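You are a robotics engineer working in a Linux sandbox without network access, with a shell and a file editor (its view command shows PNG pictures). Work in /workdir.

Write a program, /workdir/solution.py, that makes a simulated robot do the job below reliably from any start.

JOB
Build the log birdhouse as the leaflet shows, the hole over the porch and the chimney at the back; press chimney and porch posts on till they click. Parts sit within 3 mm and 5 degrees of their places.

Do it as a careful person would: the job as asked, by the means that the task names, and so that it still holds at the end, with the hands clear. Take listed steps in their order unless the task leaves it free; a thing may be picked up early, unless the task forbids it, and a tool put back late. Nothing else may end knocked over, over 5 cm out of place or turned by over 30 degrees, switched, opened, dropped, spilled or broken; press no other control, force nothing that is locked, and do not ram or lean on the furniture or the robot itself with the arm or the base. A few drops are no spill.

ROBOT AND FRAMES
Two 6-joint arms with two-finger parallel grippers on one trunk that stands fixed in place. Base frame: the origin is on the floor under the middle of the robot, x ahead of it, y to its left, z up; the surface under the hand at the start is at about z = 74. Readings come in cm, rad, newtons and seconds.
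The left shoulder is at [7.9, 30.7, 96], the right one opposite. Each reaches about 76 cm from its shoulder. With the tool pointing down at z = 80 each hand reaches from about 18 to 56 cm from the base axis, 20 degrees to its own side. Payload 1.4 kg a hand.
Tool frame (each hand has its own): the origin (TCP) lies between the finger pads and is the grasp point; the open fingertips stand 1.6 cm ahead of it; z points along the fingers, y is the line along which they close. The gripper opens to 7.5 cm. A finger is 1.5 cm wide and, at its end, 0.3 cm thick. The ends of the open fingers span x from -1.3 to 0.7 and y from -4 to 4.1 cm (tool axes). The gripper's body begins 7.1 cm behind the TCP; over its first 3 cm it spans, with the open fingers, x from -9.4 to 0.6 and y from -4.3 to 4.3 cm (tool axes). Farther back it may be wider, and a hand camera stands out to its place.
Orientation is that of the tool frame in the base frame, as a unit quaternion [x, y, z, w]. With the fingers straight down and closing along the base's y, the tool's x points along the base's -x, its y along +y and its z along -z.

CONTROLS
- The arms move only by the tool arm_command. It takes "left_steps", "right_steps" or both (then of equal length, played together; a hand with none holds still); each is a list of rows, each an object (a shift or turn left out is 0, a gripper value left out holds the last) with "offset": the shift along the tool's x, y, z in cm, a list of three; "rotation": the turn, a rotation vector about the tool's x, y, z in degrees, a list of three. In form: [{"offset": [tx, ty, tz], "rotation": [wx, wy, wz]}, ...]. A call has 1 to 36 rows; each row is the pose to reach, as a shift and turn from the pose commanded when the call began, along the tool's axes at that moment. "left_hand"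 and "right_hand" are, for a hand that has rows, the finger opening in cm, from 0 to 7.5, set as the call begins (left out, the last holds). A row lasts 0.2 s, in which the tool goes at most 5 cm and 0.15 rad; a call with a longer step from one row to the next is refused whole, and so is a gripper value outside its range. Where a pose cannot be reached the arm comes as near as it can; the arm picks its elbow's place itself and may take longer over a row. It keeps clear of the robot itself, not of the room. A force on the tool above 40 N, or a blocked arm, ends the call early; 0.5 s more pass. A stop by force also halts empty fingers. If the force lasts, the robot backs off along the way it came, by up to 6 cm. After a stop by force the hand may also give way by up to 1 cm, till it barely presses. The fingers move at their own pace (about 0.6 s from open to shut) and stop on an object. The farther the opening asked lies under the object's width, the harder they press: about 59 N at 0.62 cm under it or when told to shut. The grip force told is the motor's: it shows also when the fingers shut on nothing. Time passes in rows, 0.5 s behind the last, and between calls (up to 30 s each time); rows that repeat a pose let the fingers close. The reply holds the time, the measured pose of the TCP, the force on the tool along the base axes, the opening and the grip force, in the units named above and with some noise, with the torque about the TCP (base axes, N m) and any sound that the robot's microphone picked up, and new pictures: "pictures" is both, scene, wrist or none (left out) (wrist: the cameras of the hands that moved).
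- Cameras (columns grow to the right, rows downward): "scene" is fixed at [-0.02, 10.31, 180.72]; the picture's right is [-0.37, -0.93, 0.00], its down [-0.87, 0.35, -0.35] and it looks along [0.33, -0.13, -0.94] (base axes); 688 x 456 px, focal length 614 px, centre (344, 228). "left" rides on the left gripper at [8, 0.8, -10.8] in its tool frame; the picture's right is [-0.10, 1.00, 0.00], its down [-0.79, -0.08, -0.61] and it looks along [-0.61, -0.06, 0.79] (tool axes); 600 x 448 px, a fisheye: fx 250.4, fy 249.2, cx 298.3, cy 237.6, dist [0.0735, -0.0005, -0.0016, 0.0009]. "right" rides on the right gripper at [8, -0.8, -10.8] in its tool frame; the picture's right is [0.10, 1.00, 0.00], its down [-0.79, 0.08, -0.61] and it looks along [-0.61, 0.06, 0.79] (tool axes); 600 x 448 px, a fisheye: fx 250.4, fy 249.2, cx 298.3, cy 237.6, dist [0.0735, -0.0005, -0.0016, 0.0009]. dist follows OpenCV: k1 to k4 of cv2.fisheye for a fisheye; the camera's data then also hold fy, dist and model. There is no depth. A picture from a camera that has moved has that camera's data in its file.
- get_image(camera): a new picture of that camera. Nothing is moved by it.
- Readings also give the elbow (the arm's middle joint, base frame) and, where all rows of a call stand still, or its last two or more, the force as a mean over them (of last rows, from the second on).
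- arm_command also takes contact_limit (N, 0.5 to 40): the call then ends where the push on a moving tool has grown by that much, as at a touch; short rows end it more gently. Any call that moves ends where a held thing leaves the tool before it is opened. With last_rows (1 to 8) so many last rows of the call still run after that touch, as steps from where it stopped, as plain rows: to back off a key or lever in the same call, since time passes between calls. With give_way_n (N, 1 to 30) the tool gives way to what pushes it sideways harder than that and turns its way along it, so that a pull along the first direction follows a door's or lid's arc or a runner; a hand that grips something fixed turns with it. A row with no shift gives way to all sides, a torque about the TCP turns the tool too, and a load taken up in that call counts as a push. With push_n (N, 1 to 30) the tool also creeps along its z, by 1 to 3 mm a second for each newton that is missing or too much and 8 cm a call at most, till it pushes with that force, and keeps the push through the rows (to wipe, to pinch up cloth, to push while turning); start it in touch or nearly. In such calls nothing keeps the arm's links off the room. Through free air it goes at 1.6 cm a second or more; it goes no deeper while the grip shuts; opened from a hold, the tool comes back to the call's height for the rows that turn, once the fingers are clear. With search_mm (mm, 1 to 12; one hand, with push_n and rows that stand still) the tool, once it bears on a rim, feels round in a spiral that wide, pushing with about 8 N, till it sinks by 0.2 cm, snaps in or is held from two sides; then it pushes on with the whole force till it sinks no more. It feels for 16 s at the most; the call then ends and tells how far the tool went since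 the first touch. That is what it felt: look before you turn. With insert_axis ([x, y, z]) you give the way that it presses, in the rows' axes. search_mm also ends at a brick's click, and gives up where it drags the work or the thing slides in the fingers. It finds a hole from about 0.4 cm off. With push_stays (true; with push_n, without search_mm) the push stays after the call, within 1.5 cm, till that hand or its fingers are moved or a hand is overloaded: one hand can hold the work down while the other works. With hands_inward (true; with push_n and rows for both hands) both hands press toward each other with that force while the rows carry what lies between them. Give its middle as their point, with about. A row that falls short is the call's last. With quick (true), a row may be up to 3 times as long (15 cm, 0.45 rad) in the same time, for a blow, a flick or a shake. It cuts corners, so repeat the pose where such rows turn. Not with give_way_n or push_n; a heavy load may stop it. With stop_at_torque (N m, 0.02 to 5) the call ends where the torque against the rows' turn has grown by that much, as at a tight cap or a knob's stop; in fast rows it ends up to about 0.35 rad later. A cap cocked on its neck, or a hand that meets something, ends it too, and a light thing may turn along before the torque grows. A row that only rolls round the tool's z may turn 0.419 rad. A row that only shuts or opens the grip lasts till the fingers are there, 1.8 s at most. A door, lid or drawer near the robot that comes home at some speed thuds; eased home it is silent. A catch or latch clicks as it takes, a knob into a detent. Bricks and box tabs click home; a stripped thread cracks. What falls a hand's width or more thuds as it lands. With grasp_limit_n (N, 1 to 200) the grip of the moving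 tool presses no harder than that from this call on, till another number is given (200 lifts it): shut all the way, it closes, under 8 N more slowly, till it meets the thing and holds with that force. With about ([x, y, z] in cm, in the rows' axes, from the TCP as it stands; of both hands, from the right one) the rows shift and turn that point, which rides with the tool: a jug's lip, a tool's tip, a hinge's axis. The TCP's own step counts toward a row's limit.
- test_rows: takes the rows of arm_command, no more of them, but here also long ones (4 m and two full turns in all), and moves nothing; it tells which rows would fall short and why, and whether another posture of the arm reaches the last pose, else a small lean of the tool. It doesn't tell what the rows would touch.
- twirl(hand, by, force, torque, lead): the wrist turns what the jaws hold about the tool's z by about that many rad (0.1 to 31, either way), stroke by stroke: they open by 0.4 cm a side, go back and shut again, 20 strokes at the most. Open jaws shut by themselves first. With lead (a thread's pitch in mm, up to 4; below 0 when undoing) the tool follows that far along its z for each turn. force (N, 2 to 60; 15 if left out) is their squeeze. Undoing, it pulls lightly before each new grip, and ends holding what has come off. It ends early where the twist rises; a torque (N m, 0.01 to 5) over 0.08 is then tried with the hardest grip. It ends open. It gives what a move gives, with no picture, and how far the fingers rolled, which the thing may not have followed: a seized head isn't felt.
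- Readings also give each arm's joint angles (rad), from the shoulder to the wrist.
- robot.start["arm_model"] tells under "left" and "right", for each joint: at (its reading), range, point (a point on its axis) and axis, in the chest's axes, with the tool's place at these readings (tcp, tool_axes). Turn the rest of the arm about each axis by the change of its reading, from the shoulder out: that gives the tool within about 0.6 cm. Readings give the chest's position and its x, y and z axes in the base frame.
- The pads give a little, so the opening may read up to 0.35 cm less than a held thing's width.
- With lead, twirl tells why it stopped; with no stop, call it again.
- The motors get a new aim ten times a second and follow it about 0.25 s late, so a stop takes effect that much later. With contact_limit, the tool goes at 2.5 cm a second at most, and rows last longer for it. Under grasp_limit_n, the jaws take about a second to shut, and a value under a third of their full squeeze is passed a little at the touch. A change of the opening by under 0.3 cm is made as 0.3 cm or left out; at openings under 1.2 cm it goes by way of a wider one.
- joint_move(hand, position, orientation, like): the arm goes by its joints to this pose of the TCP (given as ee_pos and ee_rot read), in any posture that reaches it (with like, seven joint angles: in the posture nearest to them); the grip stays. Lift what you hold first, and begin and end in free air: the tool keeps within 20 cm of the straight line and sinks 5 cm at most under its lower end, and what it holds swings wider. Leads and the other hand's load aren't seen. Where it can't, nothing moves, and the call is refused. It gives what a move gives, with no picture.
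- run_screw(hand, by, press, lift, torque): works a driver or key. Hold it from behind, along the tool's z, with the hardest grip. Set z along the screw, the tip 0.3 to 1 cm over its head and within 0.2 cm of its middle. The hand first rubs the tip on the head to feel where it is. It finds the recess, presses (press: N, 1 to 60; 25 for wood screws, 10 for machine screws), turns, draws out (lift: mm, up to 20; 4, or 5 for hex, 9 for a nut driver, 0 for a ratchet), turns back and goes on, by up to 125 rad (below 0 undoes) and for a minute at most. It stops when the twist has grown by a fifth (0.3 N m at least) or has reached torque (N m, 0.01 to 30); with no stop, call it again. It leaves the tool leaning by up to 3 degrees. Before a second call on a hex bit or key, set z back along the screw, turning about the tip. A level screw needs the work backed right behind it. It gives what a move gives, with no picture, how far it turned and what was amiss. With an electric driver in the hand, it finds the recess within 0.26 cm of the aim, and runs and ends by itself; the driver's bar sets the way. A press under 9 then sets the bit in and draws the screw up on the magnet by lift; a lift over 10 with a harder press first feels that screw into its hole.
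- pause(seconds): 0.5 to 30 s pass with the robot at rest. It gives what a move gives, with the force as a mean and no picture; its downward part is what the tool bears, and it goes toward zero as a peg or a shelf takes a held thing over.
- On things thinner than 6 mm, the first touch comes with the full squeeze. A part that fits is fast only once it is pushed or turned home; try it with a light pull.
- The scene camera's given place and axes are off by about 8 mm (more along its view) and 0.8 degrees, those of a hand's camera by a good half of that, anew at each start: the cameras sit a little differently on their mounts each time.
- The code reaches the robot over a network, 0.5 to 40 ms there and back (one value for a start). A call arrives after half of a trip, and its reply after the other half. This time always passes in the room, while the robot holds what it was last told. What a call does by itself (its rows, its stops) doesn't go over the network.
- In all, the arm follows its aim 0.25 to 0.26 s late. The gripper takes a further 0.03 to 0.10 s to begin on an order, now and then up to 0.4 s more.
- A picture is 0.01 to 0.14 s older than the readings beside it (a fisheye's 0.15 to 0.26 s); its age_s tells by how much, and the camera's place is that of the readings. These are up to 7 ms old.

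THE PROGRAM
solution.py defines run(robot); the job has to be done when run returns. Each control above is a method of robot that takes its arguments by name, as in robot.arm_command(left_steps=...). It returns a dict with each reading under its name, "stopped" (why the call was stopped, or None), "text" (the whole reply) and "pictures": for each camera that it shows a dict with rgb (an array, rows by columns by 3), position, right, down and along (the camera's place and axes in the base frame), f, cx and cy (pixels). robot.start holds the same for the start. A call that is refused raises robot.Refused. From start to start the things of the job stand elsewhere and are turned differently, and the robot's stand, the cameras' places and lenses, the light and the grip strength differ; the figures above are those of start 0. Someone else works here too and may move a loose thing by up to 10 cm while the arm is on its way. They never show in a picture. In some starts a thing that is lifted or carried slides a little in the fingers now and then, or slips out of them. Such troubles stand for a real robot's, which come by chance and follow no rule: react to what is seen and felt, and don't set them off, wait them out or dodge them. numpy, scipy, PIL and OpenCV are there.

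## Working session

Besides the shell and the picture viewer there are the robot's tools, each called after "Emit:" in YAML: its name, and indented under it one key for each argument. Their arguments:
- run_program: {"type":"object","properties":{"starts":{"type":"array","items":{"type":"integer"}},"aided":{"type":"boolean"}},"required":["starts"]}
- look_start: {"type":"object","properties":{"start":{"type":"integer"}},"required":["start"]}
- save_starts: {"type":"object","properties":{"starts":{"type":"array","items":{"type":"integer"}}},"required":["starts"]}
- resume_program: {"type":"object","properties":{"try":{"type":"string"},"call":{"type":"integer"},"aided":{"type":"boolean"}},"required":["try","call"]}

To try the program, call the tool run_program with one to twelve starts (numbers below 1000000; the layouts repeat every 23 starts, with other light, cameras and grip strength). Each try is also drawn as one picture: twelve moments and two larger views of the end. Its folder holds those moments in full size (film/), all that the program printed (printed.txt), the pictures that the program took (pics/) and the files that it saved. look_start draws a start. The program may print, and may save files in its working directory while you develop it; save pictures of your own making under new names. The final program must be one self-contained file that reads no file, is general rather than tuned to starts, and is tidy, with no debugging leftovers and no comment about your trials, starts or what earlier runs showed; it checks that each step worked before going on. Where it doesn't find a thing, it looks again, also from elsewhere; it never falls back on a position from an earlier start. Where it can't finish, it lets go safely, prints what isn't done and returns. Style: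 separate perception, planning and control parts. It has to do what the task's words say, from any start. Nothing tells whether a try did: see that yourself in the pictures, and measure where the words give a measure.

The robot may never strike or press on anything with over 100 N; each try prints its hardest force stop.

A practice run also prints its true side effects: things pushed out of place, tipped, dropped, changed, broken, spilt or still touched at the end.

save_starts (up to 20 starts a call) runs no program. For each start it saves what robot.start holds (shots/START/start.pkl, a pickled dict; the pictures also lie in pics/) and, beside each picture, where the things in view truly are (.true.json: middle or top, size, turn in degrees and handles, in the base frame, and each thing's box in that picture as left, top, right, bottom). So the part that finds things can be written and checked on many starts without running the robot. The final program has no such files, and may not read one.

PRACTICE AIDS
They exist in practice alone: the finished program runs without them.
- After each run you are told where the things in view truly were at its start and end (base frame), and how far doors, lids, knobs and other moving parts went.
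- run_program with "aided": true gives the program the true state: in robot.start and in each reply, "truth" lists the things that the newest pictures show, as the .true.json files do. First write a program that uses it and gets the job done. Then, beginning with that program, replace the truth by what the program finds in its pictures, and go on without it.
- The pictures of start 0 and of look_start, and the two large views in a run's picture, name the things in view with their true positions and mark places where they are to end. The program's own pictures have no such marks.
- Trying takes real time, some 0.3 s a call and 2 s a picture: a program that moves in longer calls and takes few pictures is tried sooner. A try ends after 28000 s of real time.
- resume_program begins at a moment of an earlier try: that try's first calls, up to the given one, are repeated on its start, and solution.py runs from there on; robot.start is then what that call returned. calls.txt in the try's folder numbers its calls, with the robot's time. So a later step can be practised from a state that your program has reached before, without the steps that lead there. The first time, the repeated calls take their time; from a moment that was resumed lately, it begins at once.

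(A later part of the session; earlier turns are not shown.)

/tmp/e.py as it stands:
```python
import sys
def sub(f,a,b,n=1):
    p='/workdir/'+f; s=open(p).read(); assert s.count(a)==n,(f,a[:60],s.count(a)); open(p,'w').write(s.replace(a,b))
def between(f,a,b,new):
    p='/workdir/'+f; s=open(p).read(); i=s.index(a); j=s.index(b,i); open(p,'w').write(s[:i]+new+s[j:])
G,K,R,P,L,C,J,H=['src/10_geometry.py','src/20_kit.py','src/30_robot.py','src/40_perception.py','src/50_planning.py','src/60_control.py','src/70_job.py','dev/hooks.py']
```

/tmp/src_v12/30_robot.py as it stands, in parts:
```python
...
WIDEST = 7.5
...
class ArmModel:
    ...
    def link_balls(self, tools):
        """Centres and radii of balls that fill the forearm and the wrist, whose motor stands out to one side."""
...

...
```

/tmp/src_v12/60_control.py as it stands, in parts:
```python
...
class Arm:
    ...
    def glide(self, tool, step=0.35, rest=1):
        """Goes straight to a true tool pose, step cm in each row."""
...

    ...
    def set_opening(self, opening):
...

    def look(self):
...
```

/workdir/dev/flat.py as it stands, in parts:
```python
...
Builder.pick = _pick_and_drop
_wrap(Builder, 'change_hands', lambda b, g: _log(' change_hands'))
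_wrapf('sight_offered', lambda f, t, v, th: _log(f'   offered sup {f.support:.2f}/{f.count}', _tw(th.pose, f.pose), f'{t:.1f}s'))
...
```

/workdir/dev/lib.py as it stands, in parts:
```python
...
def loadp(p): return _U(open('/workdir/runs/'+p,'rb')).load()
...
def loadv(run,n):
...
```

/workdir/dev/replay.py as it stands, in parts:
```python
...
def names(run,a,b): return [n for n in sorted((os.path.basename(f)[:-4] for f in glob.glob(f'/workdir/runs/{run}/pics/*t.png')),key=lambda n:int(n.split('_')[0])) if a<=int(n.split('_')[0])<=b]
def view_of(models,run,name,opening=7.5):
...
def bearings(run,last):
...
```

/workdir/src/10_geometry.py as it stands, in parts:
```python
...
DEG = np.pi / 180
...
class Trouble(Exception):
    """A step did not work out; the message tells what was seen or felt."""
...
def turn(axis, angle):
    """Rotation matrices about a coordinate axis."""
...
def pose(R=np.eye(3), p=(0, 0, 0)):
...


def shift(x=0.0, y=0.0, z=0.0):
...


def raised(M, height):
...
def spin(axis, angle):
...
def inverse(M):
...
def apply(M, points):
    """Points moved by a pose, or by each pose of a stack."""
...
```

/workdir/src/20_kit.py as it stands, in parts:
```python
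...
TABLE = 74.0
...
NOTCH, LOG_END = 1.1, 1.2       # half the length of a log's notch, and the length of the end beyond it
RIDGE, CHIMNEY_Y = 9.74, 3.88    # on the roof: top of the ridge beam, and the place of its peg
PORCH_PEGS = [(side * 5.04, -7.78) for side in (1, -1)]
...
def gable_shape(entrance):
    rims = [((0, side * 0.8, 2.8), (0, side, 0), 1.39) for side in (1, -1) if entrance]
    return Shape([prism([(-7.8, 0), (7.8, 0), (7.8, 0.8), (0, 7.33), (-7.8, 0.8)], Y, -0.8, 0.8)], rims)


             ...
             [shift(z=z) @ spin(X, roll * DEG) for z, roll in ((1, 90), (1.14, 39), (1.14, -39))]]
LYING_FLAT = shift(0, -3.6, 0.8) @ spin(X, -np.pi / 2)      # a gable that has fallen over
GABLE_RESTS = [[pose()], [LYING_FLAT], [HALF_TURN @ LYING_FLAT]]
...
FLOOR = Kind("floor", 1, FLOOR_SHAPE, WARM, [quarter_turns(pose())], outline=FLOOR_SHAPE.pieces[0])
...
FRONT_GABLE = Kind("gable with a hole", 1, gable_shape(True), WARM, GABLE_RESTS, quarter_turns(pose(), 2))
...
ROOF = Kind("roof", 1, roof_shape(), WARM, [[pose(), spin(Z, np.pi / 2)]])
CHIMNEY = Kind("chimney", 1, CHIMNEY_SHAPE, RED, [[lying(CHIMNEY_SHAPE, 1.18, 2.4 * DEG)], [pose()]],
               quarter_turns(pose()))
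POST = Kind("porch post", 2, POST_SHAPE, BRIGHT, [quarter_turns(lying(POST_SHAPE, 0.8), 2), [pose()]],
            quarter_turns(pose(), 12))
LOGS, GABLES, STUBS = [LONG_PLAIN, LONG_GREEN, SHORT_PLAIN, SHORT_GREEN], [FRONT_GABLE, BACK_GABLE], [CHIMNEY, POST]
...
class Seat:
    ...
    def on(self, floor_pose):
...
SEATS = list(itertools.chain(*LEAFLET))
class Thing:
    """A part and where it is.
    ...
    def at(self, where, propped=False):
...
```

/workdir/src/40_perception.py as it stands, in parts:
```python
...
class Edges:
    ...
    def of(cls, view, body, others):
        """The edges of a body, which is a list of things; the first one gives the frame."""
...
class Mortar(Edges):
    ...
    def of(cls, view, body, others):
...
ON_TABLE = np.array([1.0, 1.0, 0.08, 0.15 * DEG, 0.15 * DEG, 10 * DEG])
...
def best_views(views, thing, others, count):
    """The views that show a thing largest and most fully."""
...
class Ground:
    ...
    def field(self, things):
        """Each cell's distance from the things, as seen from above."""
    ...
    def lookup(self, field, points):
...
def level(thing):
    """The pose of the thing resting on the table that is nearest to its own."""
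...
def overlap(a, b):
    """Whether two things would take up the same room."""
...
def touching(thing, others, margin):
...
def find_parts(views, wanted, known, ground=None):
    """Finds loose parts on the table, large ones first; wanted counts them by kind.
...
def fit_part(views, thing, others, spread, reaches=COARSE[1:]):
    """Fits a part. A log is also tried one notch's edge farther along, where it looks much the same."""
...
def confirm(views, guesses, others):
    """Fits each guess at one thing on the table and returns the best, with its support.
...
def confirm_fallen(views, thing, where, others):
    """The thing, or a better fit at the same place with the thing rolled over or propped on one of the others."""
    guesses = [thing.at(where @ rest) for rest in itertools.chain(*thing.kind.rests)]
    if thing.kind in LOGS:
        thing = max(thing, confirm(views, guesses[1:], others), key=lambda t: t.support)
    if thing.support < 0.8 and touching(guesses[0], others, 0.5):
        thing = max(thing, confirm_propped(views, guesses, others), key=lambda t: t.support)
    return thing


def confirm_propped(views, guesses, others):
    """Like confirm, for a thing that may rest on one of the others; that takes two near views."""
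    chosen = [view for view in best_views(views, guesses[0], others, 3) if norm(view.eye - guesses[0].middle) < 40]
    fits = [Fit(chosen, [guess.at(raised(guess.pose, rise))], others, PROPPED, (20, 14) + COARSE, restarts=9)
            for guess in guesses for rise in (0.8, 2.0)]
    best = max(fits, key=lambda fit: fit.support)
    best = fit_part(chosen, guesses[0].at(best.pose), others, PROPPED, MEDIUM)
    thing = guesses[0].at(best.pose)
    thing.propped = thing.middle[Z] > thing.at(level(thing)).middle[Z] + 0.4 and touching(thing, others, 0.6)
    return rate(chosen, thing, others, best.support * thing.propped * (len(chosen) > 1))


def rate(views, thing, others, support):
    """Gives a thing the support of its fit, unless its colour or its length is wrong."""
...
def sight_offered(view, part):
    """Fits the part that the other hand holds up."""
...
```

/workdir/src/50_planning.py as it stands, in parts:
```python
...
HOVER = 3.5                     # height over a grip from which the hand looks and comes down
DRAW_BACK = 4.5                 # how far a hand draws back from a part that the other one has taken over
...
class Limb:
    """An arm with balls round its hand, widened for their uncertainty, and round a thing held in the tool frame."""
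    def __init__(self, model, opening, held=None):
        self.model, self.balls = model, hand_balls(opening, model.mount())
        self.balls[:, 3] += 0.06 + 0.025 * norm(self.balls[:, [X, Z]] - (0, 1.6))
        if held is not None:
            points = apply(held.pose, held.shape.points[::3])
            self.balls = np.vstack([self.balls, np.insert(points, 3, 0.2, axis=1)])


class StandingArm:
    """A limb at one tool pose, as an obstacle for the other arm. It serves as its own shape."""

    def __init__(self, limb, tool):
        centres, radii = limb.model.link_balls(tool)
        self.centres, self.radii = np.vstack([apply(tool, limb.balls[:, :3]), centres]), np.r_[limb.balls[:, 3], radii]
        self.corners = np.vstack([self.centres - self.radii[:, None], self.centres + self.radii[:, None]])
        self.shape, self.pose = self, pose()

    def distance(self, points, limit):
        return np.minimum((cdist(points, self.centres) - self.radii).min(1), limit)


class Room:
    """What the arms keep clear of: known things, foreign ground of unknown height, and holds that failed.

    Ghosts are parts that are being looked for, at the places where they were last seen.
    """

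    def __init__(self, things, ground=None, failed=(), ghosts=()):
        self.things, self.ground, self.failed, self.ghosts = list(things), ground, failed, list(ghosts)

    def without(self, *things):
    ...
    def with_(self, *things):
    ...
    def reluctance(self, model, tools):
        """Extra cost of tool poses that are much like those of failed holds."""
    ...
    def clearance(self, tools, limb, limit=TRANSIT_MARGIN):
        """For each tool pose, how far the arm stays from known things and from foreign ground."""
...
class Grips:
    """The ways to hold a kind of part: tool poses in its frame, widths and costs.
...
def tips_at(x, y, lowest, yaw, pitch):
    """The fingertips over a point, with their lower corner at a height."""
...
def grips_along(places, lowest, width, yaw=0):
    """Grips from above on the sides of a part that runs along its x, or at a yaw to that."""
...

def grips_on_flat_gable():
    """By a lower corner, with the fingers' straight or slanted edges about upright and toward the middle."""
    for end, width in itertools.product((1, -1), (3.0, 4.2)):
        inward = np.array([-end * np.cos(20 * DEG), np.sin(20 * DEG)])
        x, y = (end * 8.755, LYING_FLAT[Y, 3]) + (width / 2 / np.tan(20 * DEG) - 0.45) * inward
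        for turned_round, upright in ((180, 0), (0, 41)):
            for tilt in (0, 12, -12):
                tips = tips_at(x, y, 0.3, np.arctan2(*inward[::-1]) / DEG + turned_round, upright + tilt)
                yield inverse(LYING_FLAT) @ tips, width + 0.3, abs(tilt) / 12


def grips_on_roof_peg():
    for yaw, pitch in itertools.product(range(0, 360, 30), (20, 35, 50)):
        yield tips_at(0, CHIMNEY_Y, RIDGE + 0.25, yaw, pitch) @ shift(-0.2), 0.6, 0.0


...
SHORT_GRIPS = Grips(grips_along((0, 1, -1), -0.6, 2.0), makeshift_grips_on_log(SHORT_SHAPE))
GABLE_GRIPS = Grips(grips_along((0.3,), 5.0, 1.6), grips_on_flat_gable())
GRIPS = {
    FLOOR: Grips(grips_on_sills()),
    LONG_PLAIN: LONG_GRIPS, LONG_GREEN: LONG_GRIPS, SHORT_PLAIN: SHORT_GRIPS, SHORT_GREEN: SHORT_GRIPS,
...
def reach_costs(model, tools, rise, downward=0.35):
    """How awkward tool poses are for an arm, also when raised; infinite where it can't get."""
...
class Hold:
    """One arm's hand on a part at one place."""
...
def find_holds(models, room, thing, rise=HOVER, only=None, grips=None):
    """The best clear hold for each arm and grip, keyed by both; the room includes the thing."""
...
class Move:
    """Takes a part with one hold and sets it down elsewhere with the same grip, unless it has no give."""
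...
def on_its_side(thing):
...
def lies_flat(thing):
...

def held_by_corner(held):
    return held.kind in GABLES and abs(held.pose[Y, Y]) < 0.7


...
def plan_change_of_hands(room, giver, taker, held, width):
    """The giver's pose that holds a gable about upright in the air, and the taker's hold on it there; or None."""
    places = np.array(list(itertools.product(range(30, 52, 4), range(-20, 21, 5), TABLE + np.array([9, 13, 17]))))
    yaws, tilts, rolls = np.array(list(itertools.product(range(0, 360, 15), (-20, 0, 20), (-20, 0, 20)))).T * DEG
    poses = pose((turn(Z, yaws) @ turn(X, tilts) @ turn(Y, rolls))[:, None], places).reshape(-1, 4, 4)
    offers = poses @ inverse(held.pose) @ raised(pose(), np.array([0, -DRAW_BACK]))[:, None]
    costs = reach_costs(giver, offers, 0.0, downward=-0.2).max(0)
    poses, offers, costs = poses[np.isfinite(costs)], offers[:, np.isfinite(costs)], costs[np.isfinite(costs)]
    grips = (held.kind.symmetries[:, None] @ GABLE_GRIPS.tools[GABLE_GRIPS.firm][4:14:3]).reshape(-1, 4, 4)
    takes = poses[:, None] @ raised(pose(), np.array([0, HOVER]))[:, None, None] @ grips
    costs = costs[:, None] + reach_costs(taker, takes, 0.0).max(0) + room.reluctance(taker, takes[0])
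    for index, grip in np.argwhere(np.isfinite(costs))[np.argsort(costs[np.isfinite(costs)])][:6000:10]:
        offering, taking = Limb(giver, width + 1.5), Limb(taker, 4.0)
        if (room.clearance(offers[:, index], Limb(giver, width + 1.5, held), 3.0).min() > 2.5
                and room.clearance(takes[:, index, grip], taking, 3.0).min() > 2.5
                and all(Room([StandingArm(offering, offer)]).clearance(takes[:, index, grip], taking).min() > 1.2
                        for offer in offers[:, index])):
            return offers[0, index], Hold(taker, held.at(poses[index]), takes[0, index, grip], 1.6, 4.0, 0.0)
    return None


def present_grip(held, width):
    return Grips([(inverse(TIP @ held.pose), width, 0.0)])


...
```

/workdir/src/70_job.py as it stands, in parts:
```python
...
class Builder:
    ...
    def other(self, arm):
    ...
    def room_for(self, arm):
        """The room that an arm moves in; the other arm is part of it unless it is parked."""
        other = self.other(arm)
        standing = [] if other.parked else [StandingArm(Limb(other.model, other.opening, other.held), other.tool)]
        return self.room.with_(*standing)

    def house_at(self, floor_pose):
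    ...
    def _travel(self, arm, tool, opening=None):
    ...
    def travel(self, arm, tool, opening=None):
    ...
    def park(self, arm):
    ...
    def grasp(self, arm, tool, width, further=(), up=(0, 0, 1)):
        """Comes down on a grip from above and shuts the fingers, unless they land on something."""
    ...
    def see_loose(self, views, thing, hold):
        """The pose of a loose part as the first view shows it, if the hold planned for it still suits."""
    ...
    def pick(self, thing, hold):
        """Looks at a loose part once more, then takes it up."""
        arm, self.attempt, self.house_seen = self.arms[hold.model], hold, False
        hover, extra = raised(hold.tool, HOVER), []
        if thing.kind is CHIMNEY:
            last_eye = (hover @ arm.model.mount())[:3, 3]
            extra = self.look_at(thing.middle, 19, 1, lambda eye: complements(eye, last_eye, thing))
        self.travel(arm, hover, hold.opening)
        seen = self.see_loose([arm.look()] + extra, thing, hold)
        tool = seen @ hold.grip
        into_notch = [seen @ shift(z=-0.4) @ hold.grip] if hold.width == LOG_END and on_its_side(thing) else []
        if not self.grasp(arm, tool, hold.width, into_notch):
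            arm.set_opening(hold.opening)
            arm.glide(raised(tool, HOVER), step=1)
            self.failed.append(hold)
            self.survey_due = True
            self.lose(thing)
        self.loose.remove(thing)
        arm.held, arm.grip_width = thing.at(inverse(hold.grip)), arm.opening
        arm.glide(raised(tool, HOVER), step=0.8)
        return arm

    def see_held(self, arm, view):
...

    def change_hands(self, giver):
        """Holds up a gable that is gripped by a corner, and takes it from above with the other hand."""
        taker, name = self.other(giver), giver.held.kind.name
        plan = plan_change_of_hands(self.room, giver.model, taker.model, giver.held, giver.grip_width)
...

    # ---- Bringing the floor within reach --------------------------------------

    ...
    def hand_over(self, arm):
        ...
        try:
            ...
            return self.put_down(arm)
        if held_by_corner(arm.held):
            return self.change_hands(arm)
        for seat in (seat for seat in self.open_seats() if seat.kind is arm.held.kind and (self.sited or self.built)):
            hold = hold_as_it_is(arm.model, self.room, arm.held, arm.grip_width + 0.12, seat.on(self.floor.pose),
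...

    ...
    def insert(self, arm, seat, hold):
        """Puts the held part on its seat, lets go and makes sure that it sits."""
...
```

View /tmp/m1.png

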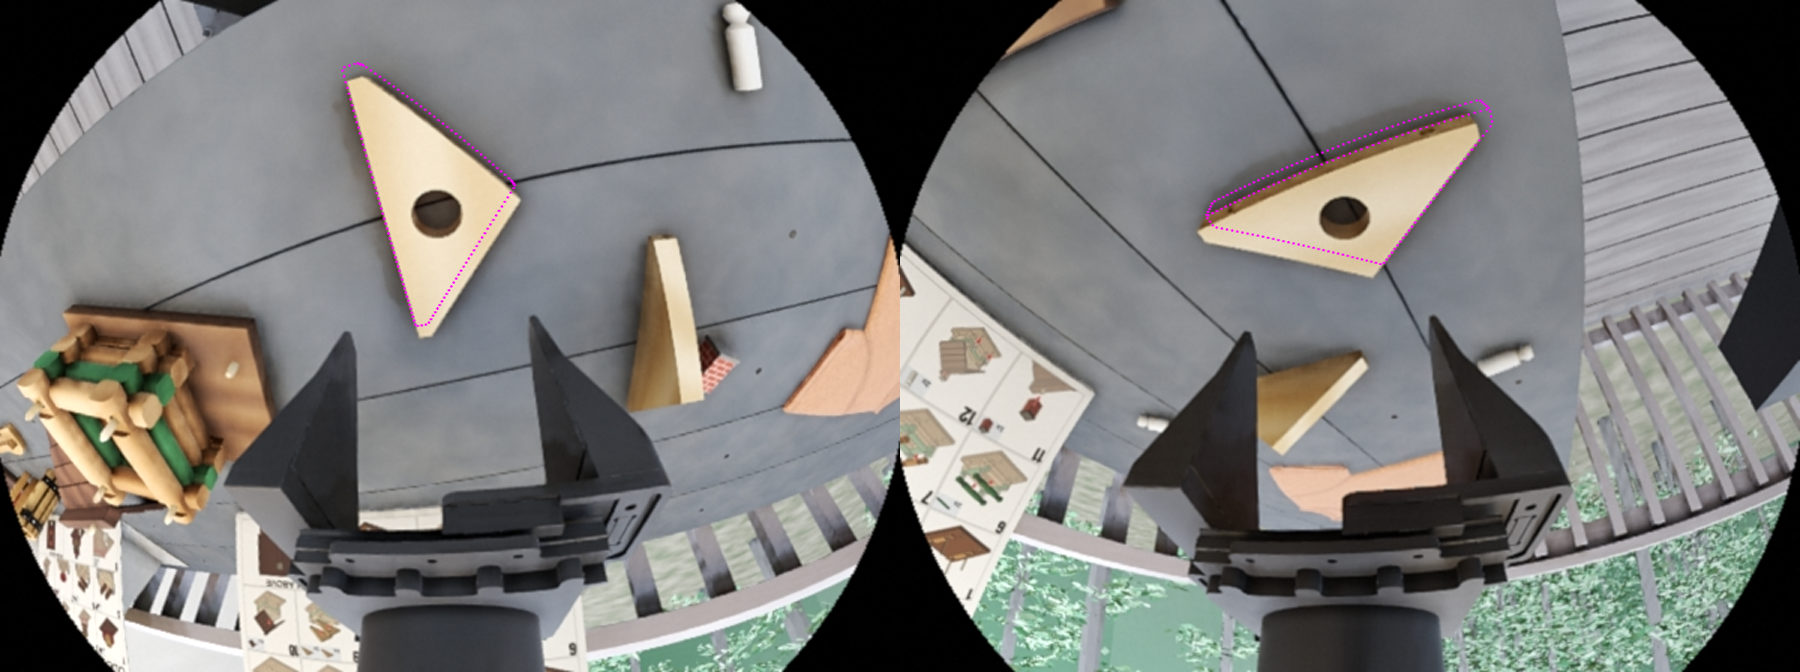

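```bash
cd /tmp && cat > p.py <<'EOF'
from e import *
sub(K,"RIDGE, CHIMNEY_Y = 9.74, 3.88    # on the roof","GABLE_TOP = 7.33\nRIDGE, CHIMNEY_Y = 9.74, 3.88   # on the roof")
sub(K,"(0, 7.33), (-7.8, 0.8)]","(0, GABLE_TOP), (-7.8, 0.8)]")
sub(K,"LYING_FLAT = shift(0, -3.6, 0.8) @ spin(X, -np.pi / 2)      # a gable that has fallen over","LYING_FLAT = shift(0, -GABLE_TOP / 2, 0.8) @ spin(X, -np.pi / 2)    # a gable that has fallen over")
sub(P,'''        thing = max(thing, confirm(views, guesses[1:], others), key=lambda t: t.support)
''','''        thing = max(thing, confirm(views, guesses[1:], others), key=lambda t: t.support)
    elif thing.kind in GABLES:
        thing = max(thing, confirm_singly(views, guesses, others), key=lambda t: t.support)
''')
sub(P,'''def confirm_propped(views, guesses, others):''','''def confirm_singly(views, guesses, others):
    """Like confirm, for views that disagree a little: the best one places the thing, and each one rates it."""
    chosen = best_views(views, guesses[0], others, 3)
    best = max((fit_part(chosen[:1], guess, others, ON_TABLE) for guess in guesses), key=lambda fit: fit.support)
    return rate(chosen, guesses[0].at(level(guesses[0].at(best.pose))), others, min(best.support, 0.5))


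def confirm_propped(views, guesses, others):''')
between(L,"def grips_on_flat_gable():","def grips_on_roof_peg():",'''def grips_on_flat_gable():
    """From its base to its apex, which the open jaws only just span."""
    for yaw, pitch in itertools.product((0, 180), range(-10, 50, 10)):
        yield inverse(LYING_FLAT) @ tips_at(0, 0, 0.3, yaw, pitch), GABLE_TOP, ((pitch - 20) / 20) ** 2


''')
sub(L,"GABLE_GRIPS = Grips(grips_along((0.3,), 5.0, 1.6), grips_on_flat_gable())\n","GABLE_GRIPS = Grips(grips_along((0.3,), 5.0, 1.6), grips_on_flat_gable())\nSHOULDER_GRIPS = Grips(grips_along((3.4, -3.4), 2.2, 1.6))      # on a gable whose middle the other hand holds\n")
between(L,"def held_by_corner(held):","def present_grip(",'''def held_edgewise(held):
    return held.kind in GABLES and abs(held.pose[Y, Y]) < 0.7


def way_into_grip(room, hold, seen):
    """The tool poses from where the fingers come down on a part to where they shut.

    They slide into the notch of a log on its side, and along a flat gable's base till they span its apex.
    """
    if lies_flat(hold.thing):
        ways = [seen @ pose(p=[(2.8 * side, 0, -0.45), (1.6 * side, 0, 0.25), (0, 0, 0.25)]) @ hold.grip
                for side in (1, -1)]
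        return max(ways, key=lambda way: room.clearance(way, Limb(hold.model, WIDEST)).min())
    into_notch = hold.width == LOG_END and on_its_side(hold.thing)
    return seen @ raised(pose(), np.array([0.0, -0.4] if into_notch else [0.0])) @ hold.grip


def plan_lifting(gable, takes):
    """A move that takes up a flat gable, for the other hand to take it over."""
    moves = (Move(gable, take, None, take.cost + GABLE_GRIPS.costs[index]) for (_, index), take in takes.items())
    return min(moves, key=lambda move: move.cost)


def offering_poses(room, giver, held):
    """About upright poses of a held gable, the giver's tool poses at each and drawn back from it, and their costs.

    Low poses over a free part of the table are preferred.
    """
    places = np.array(list(itertools.product(range(30, 56, 4), range(-28, 29, 4), TABLE + np.array([9, 13, 17]))))
    yaws, tilts, rolls = np.array(list(itertools.product(range(0, 360, 20), (-20, 0, 20), (-20, 0, 20)))).T * DEG
    poses = pose((turn(Z, yaws) @ turn(X, tilts) @ turn(Y, rolls))[:, None], places).reshape(-1, 4, 4)
    offers = poses @ inverse(held.pose) @ raised(pose(), np.array([0, -DRAW_BACK]))[:, None]
    free = room.ground.lookup(np.minimum(room.ground.field(room.things), room.ground.inside + 2), poses[:, :3, 3])
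    costs = reach_costs(giver, offers, 0.0, downward=-0.2).max(0) + 0.3 * np.maximum(9 - free, 0)
    costs += 0.05 * (poses[:, Z, 3] - TABLE)
    best = np.argsort(costs)[:min(np.isfinite(costs).sum(), 3000)]
    return poses[best], offers[:, best], costs[best]


def plan_change_of_hands(room, giver, taker, held):
    """The giver's pose that holds up a gable, and the taker's hold on it there; or None."""
    poses, offers, costs = offering_poses(room, giver, held)
    offering, taking = Limb(giver, WIDEST), Limb(taker, 3.6)
    hands = Room([StandingArm(offering, inverse(held.pose), links=False)])
    grips = raised((held.kind.symmetries[:, None] @ SHOULDER_GRIPS.tools).reshape(-1, 4, 4), np.array([[0], [HOVER]]))
    apart = hands.free(apply(grips, taking.balls[:, :3]), taking.balls[:, 3], 1.0)[..., 0].min(0)
    takes = poses[:, None] @ grips[:, None, apart > 0.5]
    costs = costs[:, None] + reach_costs(taker, takes, 0.0).max(0) + room.reluctance(taker, takes[0])
    costs -= 3 * apart[apart > 0.5]
    for index, grip in np.argwhere(np.isfinite(costs))[np.argsort(costs[np.isfinite(costs)])][:3000:5]:
        if (room.clearance(offers[:, index], Limb(giver, WIDEST, held), 3.0).min() > 2.5
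                and room.clearance(takes[:, index, grip], taking, 3.0).min() > 2.5
                and all(Room([StandingArm(offering, offer)]).clearance(takes[:, index, grip], taking).min() > 0.5
                        for offer in offers[:, index])):
            return offers[0, index], Hold(taker, held.at(poses[index]), takes[0, index, grip], 1.6, 3.6, 0.0)
    return None


''')
sub(J,'''        seen = self.see_loose([arm.look()] + extra, thing, hold)
        tool = seen @ hold.grip
        into_notch = [seen @ shift(z=-0.4) @ hold.grip] if hold.width == LOG_END and on_its_side(thing) else []
        if not self.grasp(arm, tool, hold.width, into_notch):
            arm.set_opening(hold.opening)
            arm.glide(raised(tool, HOVER), step=1)
''','''        seen = self.see_loose([arm.look()] + extra, thing, hold)
        way = way_into_grip(self.room.without(thing), hold, seen)
        if not self.grasp(arm, way[0], hold.width, way[1:]):
            arm.set_opening(hold.opening)
            arm.glide(raised(way[-1], HOVER), step=1)
''')
sub(J,'''        arm.glide(raised(tool, HOVER), step=0.8)
        return arm
''','''        arm.glide(raised(way[-1], HOVER), step=0.8)
        return arm
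''')
between(J,"    def change_hands(self, giver):","    # ---- Bringing the floor",'''    def change_hands(self, giver, offer, hold):
        """Holds up a gable that is gripped edgewise, and takes it from above with the other hand."""
        taker, name, self.attempt = self.other(giver), giver.held.kind.name, hold
        self.travel(giver, offer)
        gable = giver.held.at(giver.tool @ giver.held.pose)
        if not self._travel(taker, gable.pose @ shift(z=HOVER) @ hold.grip, hold.opening):
            raise Trouble(f"the {taker.side} hand has no clear way to the other one")
        fit = sight_offered(taker.look(), gable)
        if fit.support < 0.5:
            raise Trouble(f"the {name} is not seen in the other hand")
        taker.glide(fit.pose @ shift(z=HOVER) @ hold.grip)
        if not self.grasp(taker, fit.pose @ hold.grip, hold.width, up=fit.pose[:3, Z]):
            raise Trouble(f"the {name} is not caught by the {taker.side} hand")
        giver.set_opening(WIDEST)
        taker.held, taker.grip_width, giver.held = gable.at(inverse(hold.grip)), taker.opening, None
        giver.glide(giver.tool @ shift(z=-DRAW_BACK), step=0.6)
        self.park(giver)

''')
sub(J,'''        if held_by_corner(arm.held):
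            return self.change_hands(arm)
''','''        change = held_edgewise(arm.held) and plan_change_of_hands(self.room, arm.model, self.other(arm).model, arm.held)
        if change:
            return self.change_hands(arm, *change)
''')
between(L,"class StandingArm:","class Room:",'''class Balls:
    """An obstacle that consists of balls. It serves as its own shape."""

    def __init__(self, centres, radii):
        self.shape, self.pose, self.centres, self.radii = self, pose(), centres, radii
        self.corners = np.vstack([centres - radii[:, None], centres + radii[:, None]])

    def distance(self, points, limit):
        return np.minimum((cdist(points, self.centres) - self.radii).min(1), limit)


''')
sub(L,'''            self.balls = np.vstack([self.balls, np.insert(points, 3, 0.2, axis=1)])
''','''            self.balls = np.vstack([self.balls, np.insert(points, 3, 0.2, axis=1)])

    def obstacles(self, tool):
        """The hand and the links at a tool pose, for the other arm to keep clear of."""
        return [Balls(apply(tool, self.balls[:, :3]), self.balls[:, 3]), Balls(*self.model.link_balls(tool))]
''')
sub(L,"hands = Room([StandingArm(offering, inverse(held.pose), links=False)])\n    grips = raised((held.kind.symmetries[:, None] @ SHOULDER_GRIPS.tools).reshape(-1, 4, 4), np.array([[0], [HOVER]]))\n    apart = hands.free(apply(grips, taking.balls[:, :3]), taking.balls[:, 3], 1.0)[..., 0].min(0)\n",
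"""grips = raised((held.kind.symmetries[:, None] @ SHOULDER_GRIPS.tools).reshape(-1, 4, 4), np.array([[0], [HOVER]]))
    hand = offering.obstacles(inverse(held.pose))[0]
    apart = np.array([(hand.distance(apply(grip, taking.balls[:, :3]), 9) - taking.balls[:, 3]).min() for grip in grips[0]])
    apart = np.minimum(apart, 1.0)
""")
sub(L,"Room([StandingArm(offering, offer)])","Room(offering.obstacles(offer))")
sub(J,'''        standing = [] if other.parked else [StandingArm(Limb(other.model, other.opening, other.held), other.tool)]
        return self.room.with_(*standing)
''','''        standing = [] if other.parked else Limb(other.model, other.opening, other.held).obstacles(other.tool)
        return self.room.with_(*standing)
''')
EOF
python3 p.py; cd /workdir; cat > /tmp/t.py <<'EOF'
from lib import *
b,n=loadp('040_start70/ck0512.pkl')
vs=[loadv('058_start70',n) for n in (552,555)]
t0=time.time(); r=find_parts([v[0] for v in vs],Counter([FRONT_GABLE]),vs[0][2]+vs[0][3],b.ground); print([(t.kind.name,t.middle,t.support) for t in r[0]],time.time()-t0)
g=[t for t in b.loose if t.kind in GABLES][0]
room0=Room([t for t in b.house+b.loose if t is not g], b.ground)
rng=np.random.default_rng(0)
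for i in range(20):
    while True:
        P=pose(turn(Z,rng.uniform(0,6.28)),(rng.uniform(25,62),rng.uniform(-40,40),TABLE))
        t=Thing(g.kind,P@LYING_FLAT)
        if not any(overlap(t,o) or touching(t,[o],0.1) for o in room0.things) and b.ground.lookup(b.ground.inside,t.middle)>0: break
    room=room0.with_(t)
    t0=time.time()
    takes=find_holds(b.models,room,t)
    if not takes: print(i,P[:2,3],'no takes'); continue
    mv=plan_lifting(t,takes); h=mv.take
    held=t.at(inverse(h.grip)); other=[m for m in b.models if m is not h.model][0]
    t1=time.time()
    plan=plan_change_of_hands(room0,h.model,other,held)
    print(i,P[:2,3],len(takes),h.model.side,'w',round(h.opening,1),'pitch',round(np.degrees(np.arcsin(-h.tool[2,0]))),f'c{mv.cost:.1f}',f'{time.time()-t1:.1f}s', plan and (plan[0][:3,2],plan[1].thing.pose[:3,3],plan[1].thing.pose[2,2].round(2),plan[1].tool[:3,2],round(np.degrees(np.arcsin(-plan[1].grip[2,0]))), round(Room(Limb(h.model,7.5).obstacles(plan[0])).clearance(plan[1].tool[None],Limb(other,3.6)).min(),2)))
EOF
./py /tmp/t.py
```

```text
[('gable with a hole', array([40.72, 23.92, 74.8 ]), np.float64(0.9132130986835854))] 1.654930830001831
0 [ 34.98 -36.72] 8 right w 9.0 pitch 20 c2.9 0.9s (array([ 0.01,  0.98, -0.21]), array([42., 24., 83.]), np.float64(0.88), array([ 0.37, -0.45, -0.81]), 50, np.float64(1.43))
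1 [ 55.19 -39.78] no takes
2 [ 40.64 -37.73] 8 right w 9.0 pitch 20 c2.8 0.8s (array([ 0.01,  0.98, -0.21]), array([42., 24., 83.]), np.float64(0.88), array([ 0.37, -0.45, -0.81]), 50, np.float64(1.43))
3 [50.37 12.04] 5 left w 9.0 pitch 20 c2.6 0.9s (array([ 0.01, -0.98, -0.21]), array([ 38., -24.,  87.]), np.float64(0.88), array([ 0.44,  0.46, -0.77]), 55, np.float64(1.6))
4 [ 39.39 -29.19] 9 right w 9.0 pitch 20 c2.8 0.8s (array([ 0.01,  0.98, -0.21]), array([42., 24., 83.]), np.float64(0.88), array([ 0.37, -0.45, -0.81]), 50, np.float64(1.43))
5 [33.4   9.85] 15 left w 9.0 pitch 20 c2.7 0.7s (array([ 0.01, -0.98, -0.21]), array([ 38., -24.,  87.]), np.float64(0.88), array([ 0.44,  0.46, -0.77]), 55, np.float64(1.6))
6 [55.81 22.97] 4 left w 9.0 pitch 20 c2.7 0.7s (array([ 0.01, -0.98, -0.21]), array([ 38., -24.,  87.]), np.float64(0.88), array([ 0.44,  0.46, -0.77]), 55, np.float64(1.6))
7 [ 33.53 -35.84] 9 right w 9.0 pitch 20 c2.9 0.7s (array([-0.01,  0.98, -0.21]), array([38., 28., 83.]), np.float64(0.88), array([ 0.36, -0.22, -0.91]), -5, np.float64(1.05))
8 [ 32.34 -32.74] 4 right w 9.0 pitch 20 c2.8 0.7s (array([ 0.01,  0.98, -0.21]), array([42., 24., 83.]), np.float64(0.88), array([ 0.37, -0.45, -0.81]), 50, np.float64(1.43))
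9 [36.05 13.76] 10 left w 9.0 pitch 20 c2.8 0.7s (array([-0.01, -0.98, -0.21]), array([ 38., -28.,  83.]), np.float64(0.88), array([ 0.36,  0.22, -0.91]), -5, np.float64(1.05))
10 [ 59.86 -10.79] no takes
11 [42.02 20.62] 6 left w 9.0 pitch 20 c2.6 0.7s (array([ 0.01, -0.98, -0.21]), array([ 38., -24.,  87.]), np.float64(0.88), array([ 0.44,  0.46, -0.77]), 55, np.float64(1.6))
12 [44.58 22.86] 6 left w 9.0 pitch 20 c2.6 0.8s (array([-0.01, -0.98, -0.21]), array([ 38., -28.,  83.]), np.float64(0.88), array([ 0.36,  0.22, -0.91]), -5, np.float64(1.05))
13 [52.18 16.89] 5 left w 9.0 pitch 20 c2.6 0.7s (array([-0.01, -0.98, -0.21]), array([ 38., -28.,  83.]), np.float64(0.88), array([ 0.36,  0.22, -0.91]), -5, np.float64(1.05))
14 [29.25 18.32] 3 left w 9.0 pitch 10 c3.3 0.6s (array([ 0.48, -0.83, -0.28]), array([ 38., -24.,  87.]), np.float64(0.88), array([ 0.26,  0.58, -0.77]), 55, np.float64(0.96))
15 [ 60.81 -38.82] no takes
16 [60.99 31.19] 1 left w 8.5 pitch 40 c4.4 0.6s (array([-0.03, -0.96, -0.26]), array([ 38., -28.,  83.]), np.float64(0.94), array([ 0.26,  0.58, -0.77]), 35, np.float64(1.31))
17 [ 42.76 -21.41] 4 right w 8.1 pitch 20 c4.5 0.8s (array([-0.01,  0.98, -0.21]), array([38., 28., 83.]), np.float64(0.88), array([ 0.36, -0.22, -0.91]), -5, np.float64(1.05))
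18 [ 51.61 -38.72] no takes
19 [ 34.58 -20.67] 5 right w 9.0 pitch 20 c2.7 0.7s (array([ 0.01,  0.98, -0.21]), array([42., 24., 83.]), np.float64(0.88), array([ 0.37, -0.45, -0.81]), 50, np.float64(1.43))
```

```bash
cd /tmp && cat > p.py <<'EOF'
from e import *
sub(L,"range(30, 56, 4), range(-28, 29, 4)","range(30, 56, 4), range(-20, 21, 4)")
between(L,"def plan_change_of_hands(","def present_grip(",'''def plan_change_of_hands(room, giver, taker, held):
    """The giver's pose that holds up a gable, and the taker's hold on it there; or None."""
    poses, offers, costs = offering_poses(room, giver, held)
    offering, taking = Limb(giver, WIDEST), Limb(taker, 3.6)
    grips = (held.kind.symmetries[:, None] @ SHOULDER_GRIPS.tools).reshape(-1, 4, 4)
    hand = offering.obstacles(inverse(held.pose))[0]
    apart = np.array([(hand.distance(apply(grip, taking.balls[:, :3]), 9) - taking.balls[:, 3]).min() for grip in grips])
    takes = poses[:, None] @ raised(grips[apart > 0.5], np.array([0, HOVER])[:, None, None])
    costs = costs[:, None] + reach_costs(taker, takes, 0.0).max(0) + room.reluctance(taker, takes[0])
    costs -= 3 * np.minimum(apart[apart > 0.5], 1.2)
    for index, grip in np.argwhere(np.isfinite(costs))[np.argsort(costs[np.isfinite(costs)])][:3000:5]:
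        if (room.clearance(offers[:, index], Limb(giver, WIDEST, held), 3.0).min() > 2.5
                and room.clearance(takes[:, index, grip], taking, 3.0).min() > 2.5
                and all(Room(offering.obstacles(offer)).clearance(takes[:, index, grip], taking).min() > 0.5
                        for offer in offers[:, index])):
            return offers[0, index], Hold(taker, held.at(poses[index]), takes[0, index, grip], 1.6, 3.6, 0.0)
    return None


''')
sub(L,"    apart = np.array([(hand.distance(apply(grip, taking.balls[:, :3]), 9) - taking.balls[:, 3]).min() for grip in grips])\n","    apart = np.array([min(hand.distance(apply(grip, taking.balls[:, :3]), 9) - taking.balls[:, 3]) for grip in grips])\n")
EOF
python3 p.py; cd /workdir; ./py /tmp/t.py | cut -c1-200 | head -8; awk 'length>120{print FILENAME": "FNR}' src/*.py; sed -i "s/^_wrap(Builder, 'change_hands', lambda b, g: /_wrap(Builder, 'change_hands', lambda b, g, *a: /; s/^LEAN, MOVE = .*/LEAN, MOVE = 40, (-3, -14, 0)/" dev/flat.py; ./build dev 040_start70/ck0512.pkl flat
```

```text
[('gable with a hole', array([40.72, 23.92, 74.8 ]), np.float64(0.9132130986835854))] 1.640662670135498
0 [ 34.98 -36.72] 8 right w 9.0 pitch 20 c2.9 0.9s (array([ 0.01,  0.98, -0.21]), array([54., 16., 83.]), np.float64(0.88), array([ 0.44, -0.46, -0.77]), 55, np.float64(1.6))
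1 [ 55.19 -39.78] no takes
2 [ 40.64 -37.73] 8 right w 9.0 pitch 20 c2.8 0.7s (array([ 0.01,  0.98, -0.21]), array([54., 16., 83.]), np.float64(0.88), array([ 0.44, -0.46, -0.77]), 55, np.float64(1.6))
3 [50.37 12.04] 5 left w 9.0 pitch 20 c2.6 0.7s (array([ 0.35, -0.91, -0.21]), array([ 38., -20.,  91.]), np.float64(0.88), array([ 0.26,  0.58, -0.77]), 55, np.float64(1.6))
4 [ 39.39 -29.19] 9 right w 9.0 pitch 20 c2.8 0.7s (array([ 0.01,  0.98, -0.21]), array([54., 16., 83.]), np.float64(0.88), array([ 0.44, -0.46, -0.77]), 55, np.float64(1.6))
5 [33.4   9.85] 15 left w 9.0 pitch 20 c2.7 0.7s (array([ 0.35, -0.91, -0.21]), array([ 38., -20.,  91.]), np.float64(0.88), array([ 0.26,  0.58, -0.77]), 55, np.float64(1.6))
6 [55.81 22.97] 4 left w 9.0 pitch 20 c2.7 0.7s (array([ 0.35, -0.91, -0.21]), array([ 38., -20.,  91.]), np.float64(0.88), array([ 0.26,  0.58, -0.77]), 55, np.float64(1.6))
3285 solution.py
```

Emit:
resume_program:
  try: "040_start70"
  call: 512

```text
start 70: the program ran to its end; ended at 953 s after 119 calls; force stops 0; side effects: none; picture: runs/059_start70/film.png
truly, at the start (base frame, cm): birdhouse floor middle [52.0, -2.3, 79.4], turned -96.0 degrees; long plain log middle [35.5, 0.8, 75.0], turned -108.0 degrees; long plain log middle [56.8, 11.8, 75.0], turned 0.0 degrees; short plain log middle [37.8, -16.3, 75.0], turned -10.0 degrees; short plain log middle [38.0, -21.5, 75.0], turned 0.0 degrees; long plain log middle [36.7, 11.1, 75.0], turned 1.0 degrees; long plain log middle [57.5, 15.5, 75.0], turned 0.0 degrees; short green log middle [38.5, -26.7, 75.0], turned -11.0 degrees; short green log middle [52.8, -37.9, 75.0], turned 2.0 degrees; long green log middle [38.2, 16.6, 75.0], turned 12.0 degrees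; long green log middle [59.7, 29.3, 75.0], turned -8.0 degrees; short plain log middle [36.3, -32.2, 75.0], turned 7.0 degrees; short plain log middle [37.4, -39.5, 75.0], turned 28.0 degrees; long plain log middle [38.4, 23.7, 75.0], turned -6.0 degrees; long plain log middle [57.1, 22.8, 75.0], turned 1.0 degrees; gable with a hole middle [41.7, 31.2, 77.7], turned -4.0 degrees
truly, at the end (base frame, cm): birdhouse floor middle [48.6, -3.9, 79.4], turned 158.0 degrees; long plain log middle [46.2, -9.9, 76.6], turned 158.0 degrees; long plain log middle [46.2, -10.0, 82.6], turned -23.0 degrees; short plain log middle [42.6, -4.0, 81.6], turned 67.0 degrees; short plain log middle [42.6, -4.0, 77.6], turned 67.0 degrees; long plain log middle [46.1, -10.0, 78.6], turned -23.0 degrees; long plain log middle [49.2, -2.2, 78.6], turned -23.0 degrees; short green log middle [52.8, -8.2, 79.6], turned 68.0 degrees; short green log middle [42.6, -4.0, 79.6], turned 68.0 degrees; long green log middle [46.0, -10.0, 80.6], turned -23.0 degrees; long green log middle [49.3, -2.2, 80.6], turned -23.0 degrees; short plain log middle [52.8, -8.2, 77.6], turned 68.0 degrees; short plain log middle [52.8, -8.3, 81.6], turned 68.0 degrees; long plain log middle [49.2, -2.2, 82.6], turned -23.0 degrees; long plain log middle [49.3, -2.2, 76.6], turned -23.0 degrees; gable with a hole middle [49.2, -2.2, 87.2], turned -22.0 degrees
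Setback: PRACTICE DROP of plain gable at [49.94 21.96 89.87].
Setback: the plain gable lies otherwise than planned for.
The work gets no further.
Not in place: 1 x roof.
Not in place: 1 x chimney.
Not in place: 2 x porch post.
todo 4 calls 631 cpu 12
```

```bash
cd /workdir; r=$(ls -d runs/*_start70 | tail -1); echo $r; grep -v "look \(left\|right\)" $r/log.txt | cut -c1-200 | sed -n '14,85p'
```

```text
runs/059_start70
[527 820s]      glide miss [ 0.   -0.01 -0.    0.   -0.   -0.  ] F [-0.9, 0.3, 0.5]
[527 820s] STEP 14
[527 820s]  look_at [50.58 23.82 75.  ] (22,)
[529 823s]    cmd left 13 {'left_hand': 7.5} w 7.45 F [0.3, -0.4, -0.1]  
[532 826s]    cmd left 8 {'left_hand': 7.5} w 7.45 F [1.1, 0.1, 0.3]  
[533 826s]   find  2 views {'plain gable': 1} found 1 doubt [] 2.8s
[533 826s] STEP 14
[533 826s]  pick plain gable left [51.5 28.6] up 0.0 pitch 20 w7.3/9.0 c0.1
[535 833s]    cmd left 17 {'left_hand': 7.5} w 7.45 F [1.8, -0.6, -0.3]  
[536 833s]    part gable with a hole sup 0.38/73 [ 0.01 -0.9  -0.04  0.07  0.01  4.54] 0.0s
[536 833s]    part plain gable sup 0.97/168 [-0.06  0.18  0.42 -0.18 -0.02  0.13] 0.0s
[536 833s]    house sup 0.94/73 [-0.13  0.55  0.33 -0.1  -0.15  4.36] 0.0s
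[536 833s] TROUBLE Changed the plain gable lies otherwise than planned for
[538 836s]      glide miss [-0.07 -0.09 -0.12  0.01 -0.22  0.  ] F [-0.3, -0.1, -0.6]
[538 836s] STEP 14
[538 836s]  pick plain gable left [51.3 27.5] up 0.0 pitch 20 w7.3/9.0 c0.1
[540 838s]    cmd left 5 {'left_hand': 7.5} w 7.45 F [0.2, 0.4, 1.0]  
[541 838s]    part gable with a hole sup 0.96/83 [-0.2   0.33  0.36  0.19  0.06  4.23] 0.0s
[541 838s]    part plain gable sup 0.97/173 [ 0.35  1.06  0.35 -0.18 -0.02  4.06] 0.0s
[541 838s]    house sup 0.95/79 [-0.17  0.34  0.31  0.   -0.04  4.06] 0.0s
[542 840s]      glide miss [ 0.1  -0.19  0.01  0.08 -0.15 -0.18] F [0.6, 0.1, -0.5]
[543 841s]      glide miss [-0.01  0.03  0.09 -0.06 -0.27 -0.09] F [0.3, 1.4, 1.1]
[544 842s]      glide miss [-0.08  0.11  0.01 -0.11  0.41  0.03] F [-0.8, -0.3, -0.4]
[545 844s]      glide miss [-0.03 -0.09 -0.24  0.09  0.29  0.18] F [1.9, -0.1, -0.3]
[546 846s]      glide miss [-0.09  0.03  0.11 -0.12 -0.2   0.14] F [1.4, -0.2, -1.1]
[547 847s]    cmd left 2 {'left_hand': 0.0} w 7.23 F [0.5, 0.6, -0.3]  
[548 848s]      glide miss [-0.06  0.12  0.1  -0.02  0.17  0.16] F [0.3, 0.1, -0.3]
[548 848s] STEP 14
[549 848s]    held sup 0.98/150 [-0.07  0.06  0.03  0.14  0.23  0.39] 0.0s
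[549 848s]  change_hands
[553 860s]    cmd right 10 {'right_hand': 3.6} w 3.69 F [-1.7, 0.2, -0.2]  
[554 860s]    offered sup 0.93/84 [ 0.11 -0.44  0.51 -0.38 -0.54 -0.11] 0.0s
[555 861s]      glide miss [ 0.   -0.02 -0.01  0.01 -0.03  0.18] F [0.3, -0.6, -0.1]
[556 862s]      glide miss [-0.14  0.04  0.02 -0.05  0.05  0.31] F [0.5, 0.2, -0.1]
[557 864s]      glide miss [-0.   -0.01  0.06  0.01  0.12 -0.02] F [1.0, -0.1, -0.3]
[558 865s]      glide miss [ 0.02 -0.   -0.07  0.01  0.12 -0.02] F [1.3, -1.5, -0.6]
[559 866s]    cmd right 2 {'right_hand': 0.0} w 1.5 F [1.3, -0.1, 0.3]  
[560 867s]    cmd left 2 {'left_hand': 7.5} w 7.5 F [-1.2, 1.1, 0.2]  
[561 870s]      glide miss [-0.01 -0.04 -0.16 -0.17  0.16  0.27] F [0.2, -0.7, -0.7]
[563 877s] STEP 14
[564 877s]    held sup 0.91/34 [ 0.07  0.01  0.11  0.01  1.21 -0.07] 0.0s
[564 877s]  insert 14 right [ 45.6 -10. ] up 1.0 pitch 51 w1.6/3.3 c0.4
[567 881s]    held sup 0.94/33 [-0.06  0.01  0.16  0.03  0.3  -0.01] 0.0s
[567 881s]    house sup 0.77/846 [-0.03  0.06  0.07 -0.08  0.24  0.45] 0.4s
[568 883s]      glide miss [-0.22 -0.03  0.05  0.05  0.81 -0.09] F [0.3, 0.5, -0.6]
[569 884s]      glide miss [-0.02  0.05 -0.12  0.06 -0.34  0.16] F [-1.3, -0.9, 0.0]
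[570 884s]    held sup 0.88/33 [-0.01 -0.02 -0.05 -0.07  0.   -0.04] 0.1s
[570 884s]    house sup 0.79/810 [ 0.    0.02  0.05 -0.09  0.23  0.06] 0.4s
[576 890s]      settle 6 [ 0.03 -0.05 -0.11 -0.07  0.03  0.3 ]
[577 892s]      glide miss [-0.09 -0.1   0.12 -0.1  -0.12  0.28] F [-0.8, 0.2, -0.6]
[578 892s]    held sup 0.87/35 [ 0.06  0.01 -0.14  0.04  0.75 -0.05] 0.1s
[578 892s]    house sup 0.75/767 [ 0.05 -0.07  0.05 -0.1   0.26 -0.15] 0.4s
[578 892s]    misfit [0.28 0.35]
[579 893s]      glide miss [-0.11 -0.01  0.11  0.    0.01 -0.  ] F [-0.2, 0.1, 1.4]
[580 894s]    cmd right 2 {'right_hand': 3.3200000000000003} w 3.3 F [-0.2, 0.0, 0.4]  
[581 896s]      glide miss [ 0.05  0.01  0.03 -0.16 -0.22 -0.05] F [0.1, 0.8, -1.1]
[582 896s]    house sup 0.81/865 [ 0.05 -0.07  0.06 -0.19  0.15 -0.1 ] 0.4s
[582 896s]    SEAT 14 sup 0.94/84 [] [-0.03  0.07  0.1  -0.14  0.35  0.18]
[582 896s]    misfit [0.06 0.03]
[582 896s] STEP 15
[582 896s]  pick gable with a hole left [41.3 31.3] up 1.0 pitch 30 w1.6/3.3 c0.2
[586 903s]    cmd left 11 {'left_hand': 3.3} w 3.29 F [-0.3, 0.2, 0.3]  
[587 903s]    part gable with a hole sup 0.93/136 [0.05 0.28 0.15 0.71 0.11 4.54] 0.0s
[588 905s]      glide miss [ 0.02  0.03  0.02 -0.08 -0.1  -0.16] F [0.6, 0.3, 0.4]
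[589 906s]      glide miss [ 0.01 -0.06  0.06 -0.07 -0.12 -0.16] F [-0.1, -0.5, -0.2]
[590 908s]      glide miss [ 0.   -0.02  0.01  0.08  0.33  0.24] F [1.1, 0.1, 0.2]
[591 909s]    cmd left 2 {'left_hand': 0.0} w 1.51 F [-0.3, 0.3, -0.3]  
[592 910s]      glide miss [-0.17 -0.04 -0.21  0.08  0.73  0.24] F [1.0, 0.1, -0.6]
[592 910s]  insert 15 left [48.9 -2.3] up 1.0 pitch 30 w1.6/3.3 c0.3
[595 914s]    held sup 0.79/90 [-0.21 -0.09  0.07 -1.82  0.91  0.3 ] 0.1s
[595 914s]    house sup 0.74/957 [-0.08  0.06  0.1   0.06  0.09 -0.09] 0.5s
[596 916s]      glide miss [-0.06  0.04 -0.06  0.59  0.41  0.25] F [1.4, -2.6, -0.4]
```

```bash
cd /workdir; cat > /tmp/t2.py <<'EOF'
from replay import *
run='050_start102'
ns=names(run,1,10000); print(len(ns), ns[:30])
last=int(ns[23].split('_')[0])
models,floor,found,ground=bearings(run,last)
fl=Thing(FLOOR,pose(turn(Z,-56*DEG),(46.2,-3.2,TABLE)))
house=[fl]+[s.on(fl.pose) for s in SEATS[:15]]
loose=[t for t in found if t.kind in (ROOF,CHIMNEY,POST)]
for a in (-22,-44,-66):
    views=[view_of(models,run,n) for n in ns[a:a+22 or None]]
    t0=time.time(); r=find_parts(views,Counter([FRONT_GABLE]),house+loose,ground); print(a,[(t.kind.name,t.middle,t.support,t.pose[2,:3]) for t in r[0]],[(t.middle,t.support) for t in r[1][:2]],time.time()-t0)
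EOF
./py /tmp/t2.py; sed -i "s/^LEAN, MOVE = .*/LEAN, MOVE = -40, (-9, -9, 0)/" dev/flat.py; ./build dev 040_start70/ck0512.pkl flat
```

```text
363 ['004_left', '009_right', '012_left', '016_left', '019_left', '022_left', '026_left', '029_left', '033_left', '036_left', '039_left', '043_left', '046_left', '052_right', '055_right', '059_right', '062_right', '066_right', '069_right', '073_right', '076_right', '079_right', '083_right', '086_right', '090_right', '095_right', '102_left', '105_left', '109_left', '113_left']
-22 [('gable with a hole', array([42.3 , 17.11, 74.8 ]), np.float64(0.9103072213517315), array([ 0., -1.,  0.]))] [] 2.2250685691833496
-44 [('gable with a hole', array([42.3 , 17.12, 74.8 ]), np.float64(0.8899256358420912), array([ 0., -1.,  0.]))] [] 2.302208185195923
-66 [('gable with a hole', array([42.29, 17.13, 74.8 ]), np.float64(0.8928278928842522), array([ 0., -1.,  0.]))] [] 2.206860065460205
3285 solution.py
```

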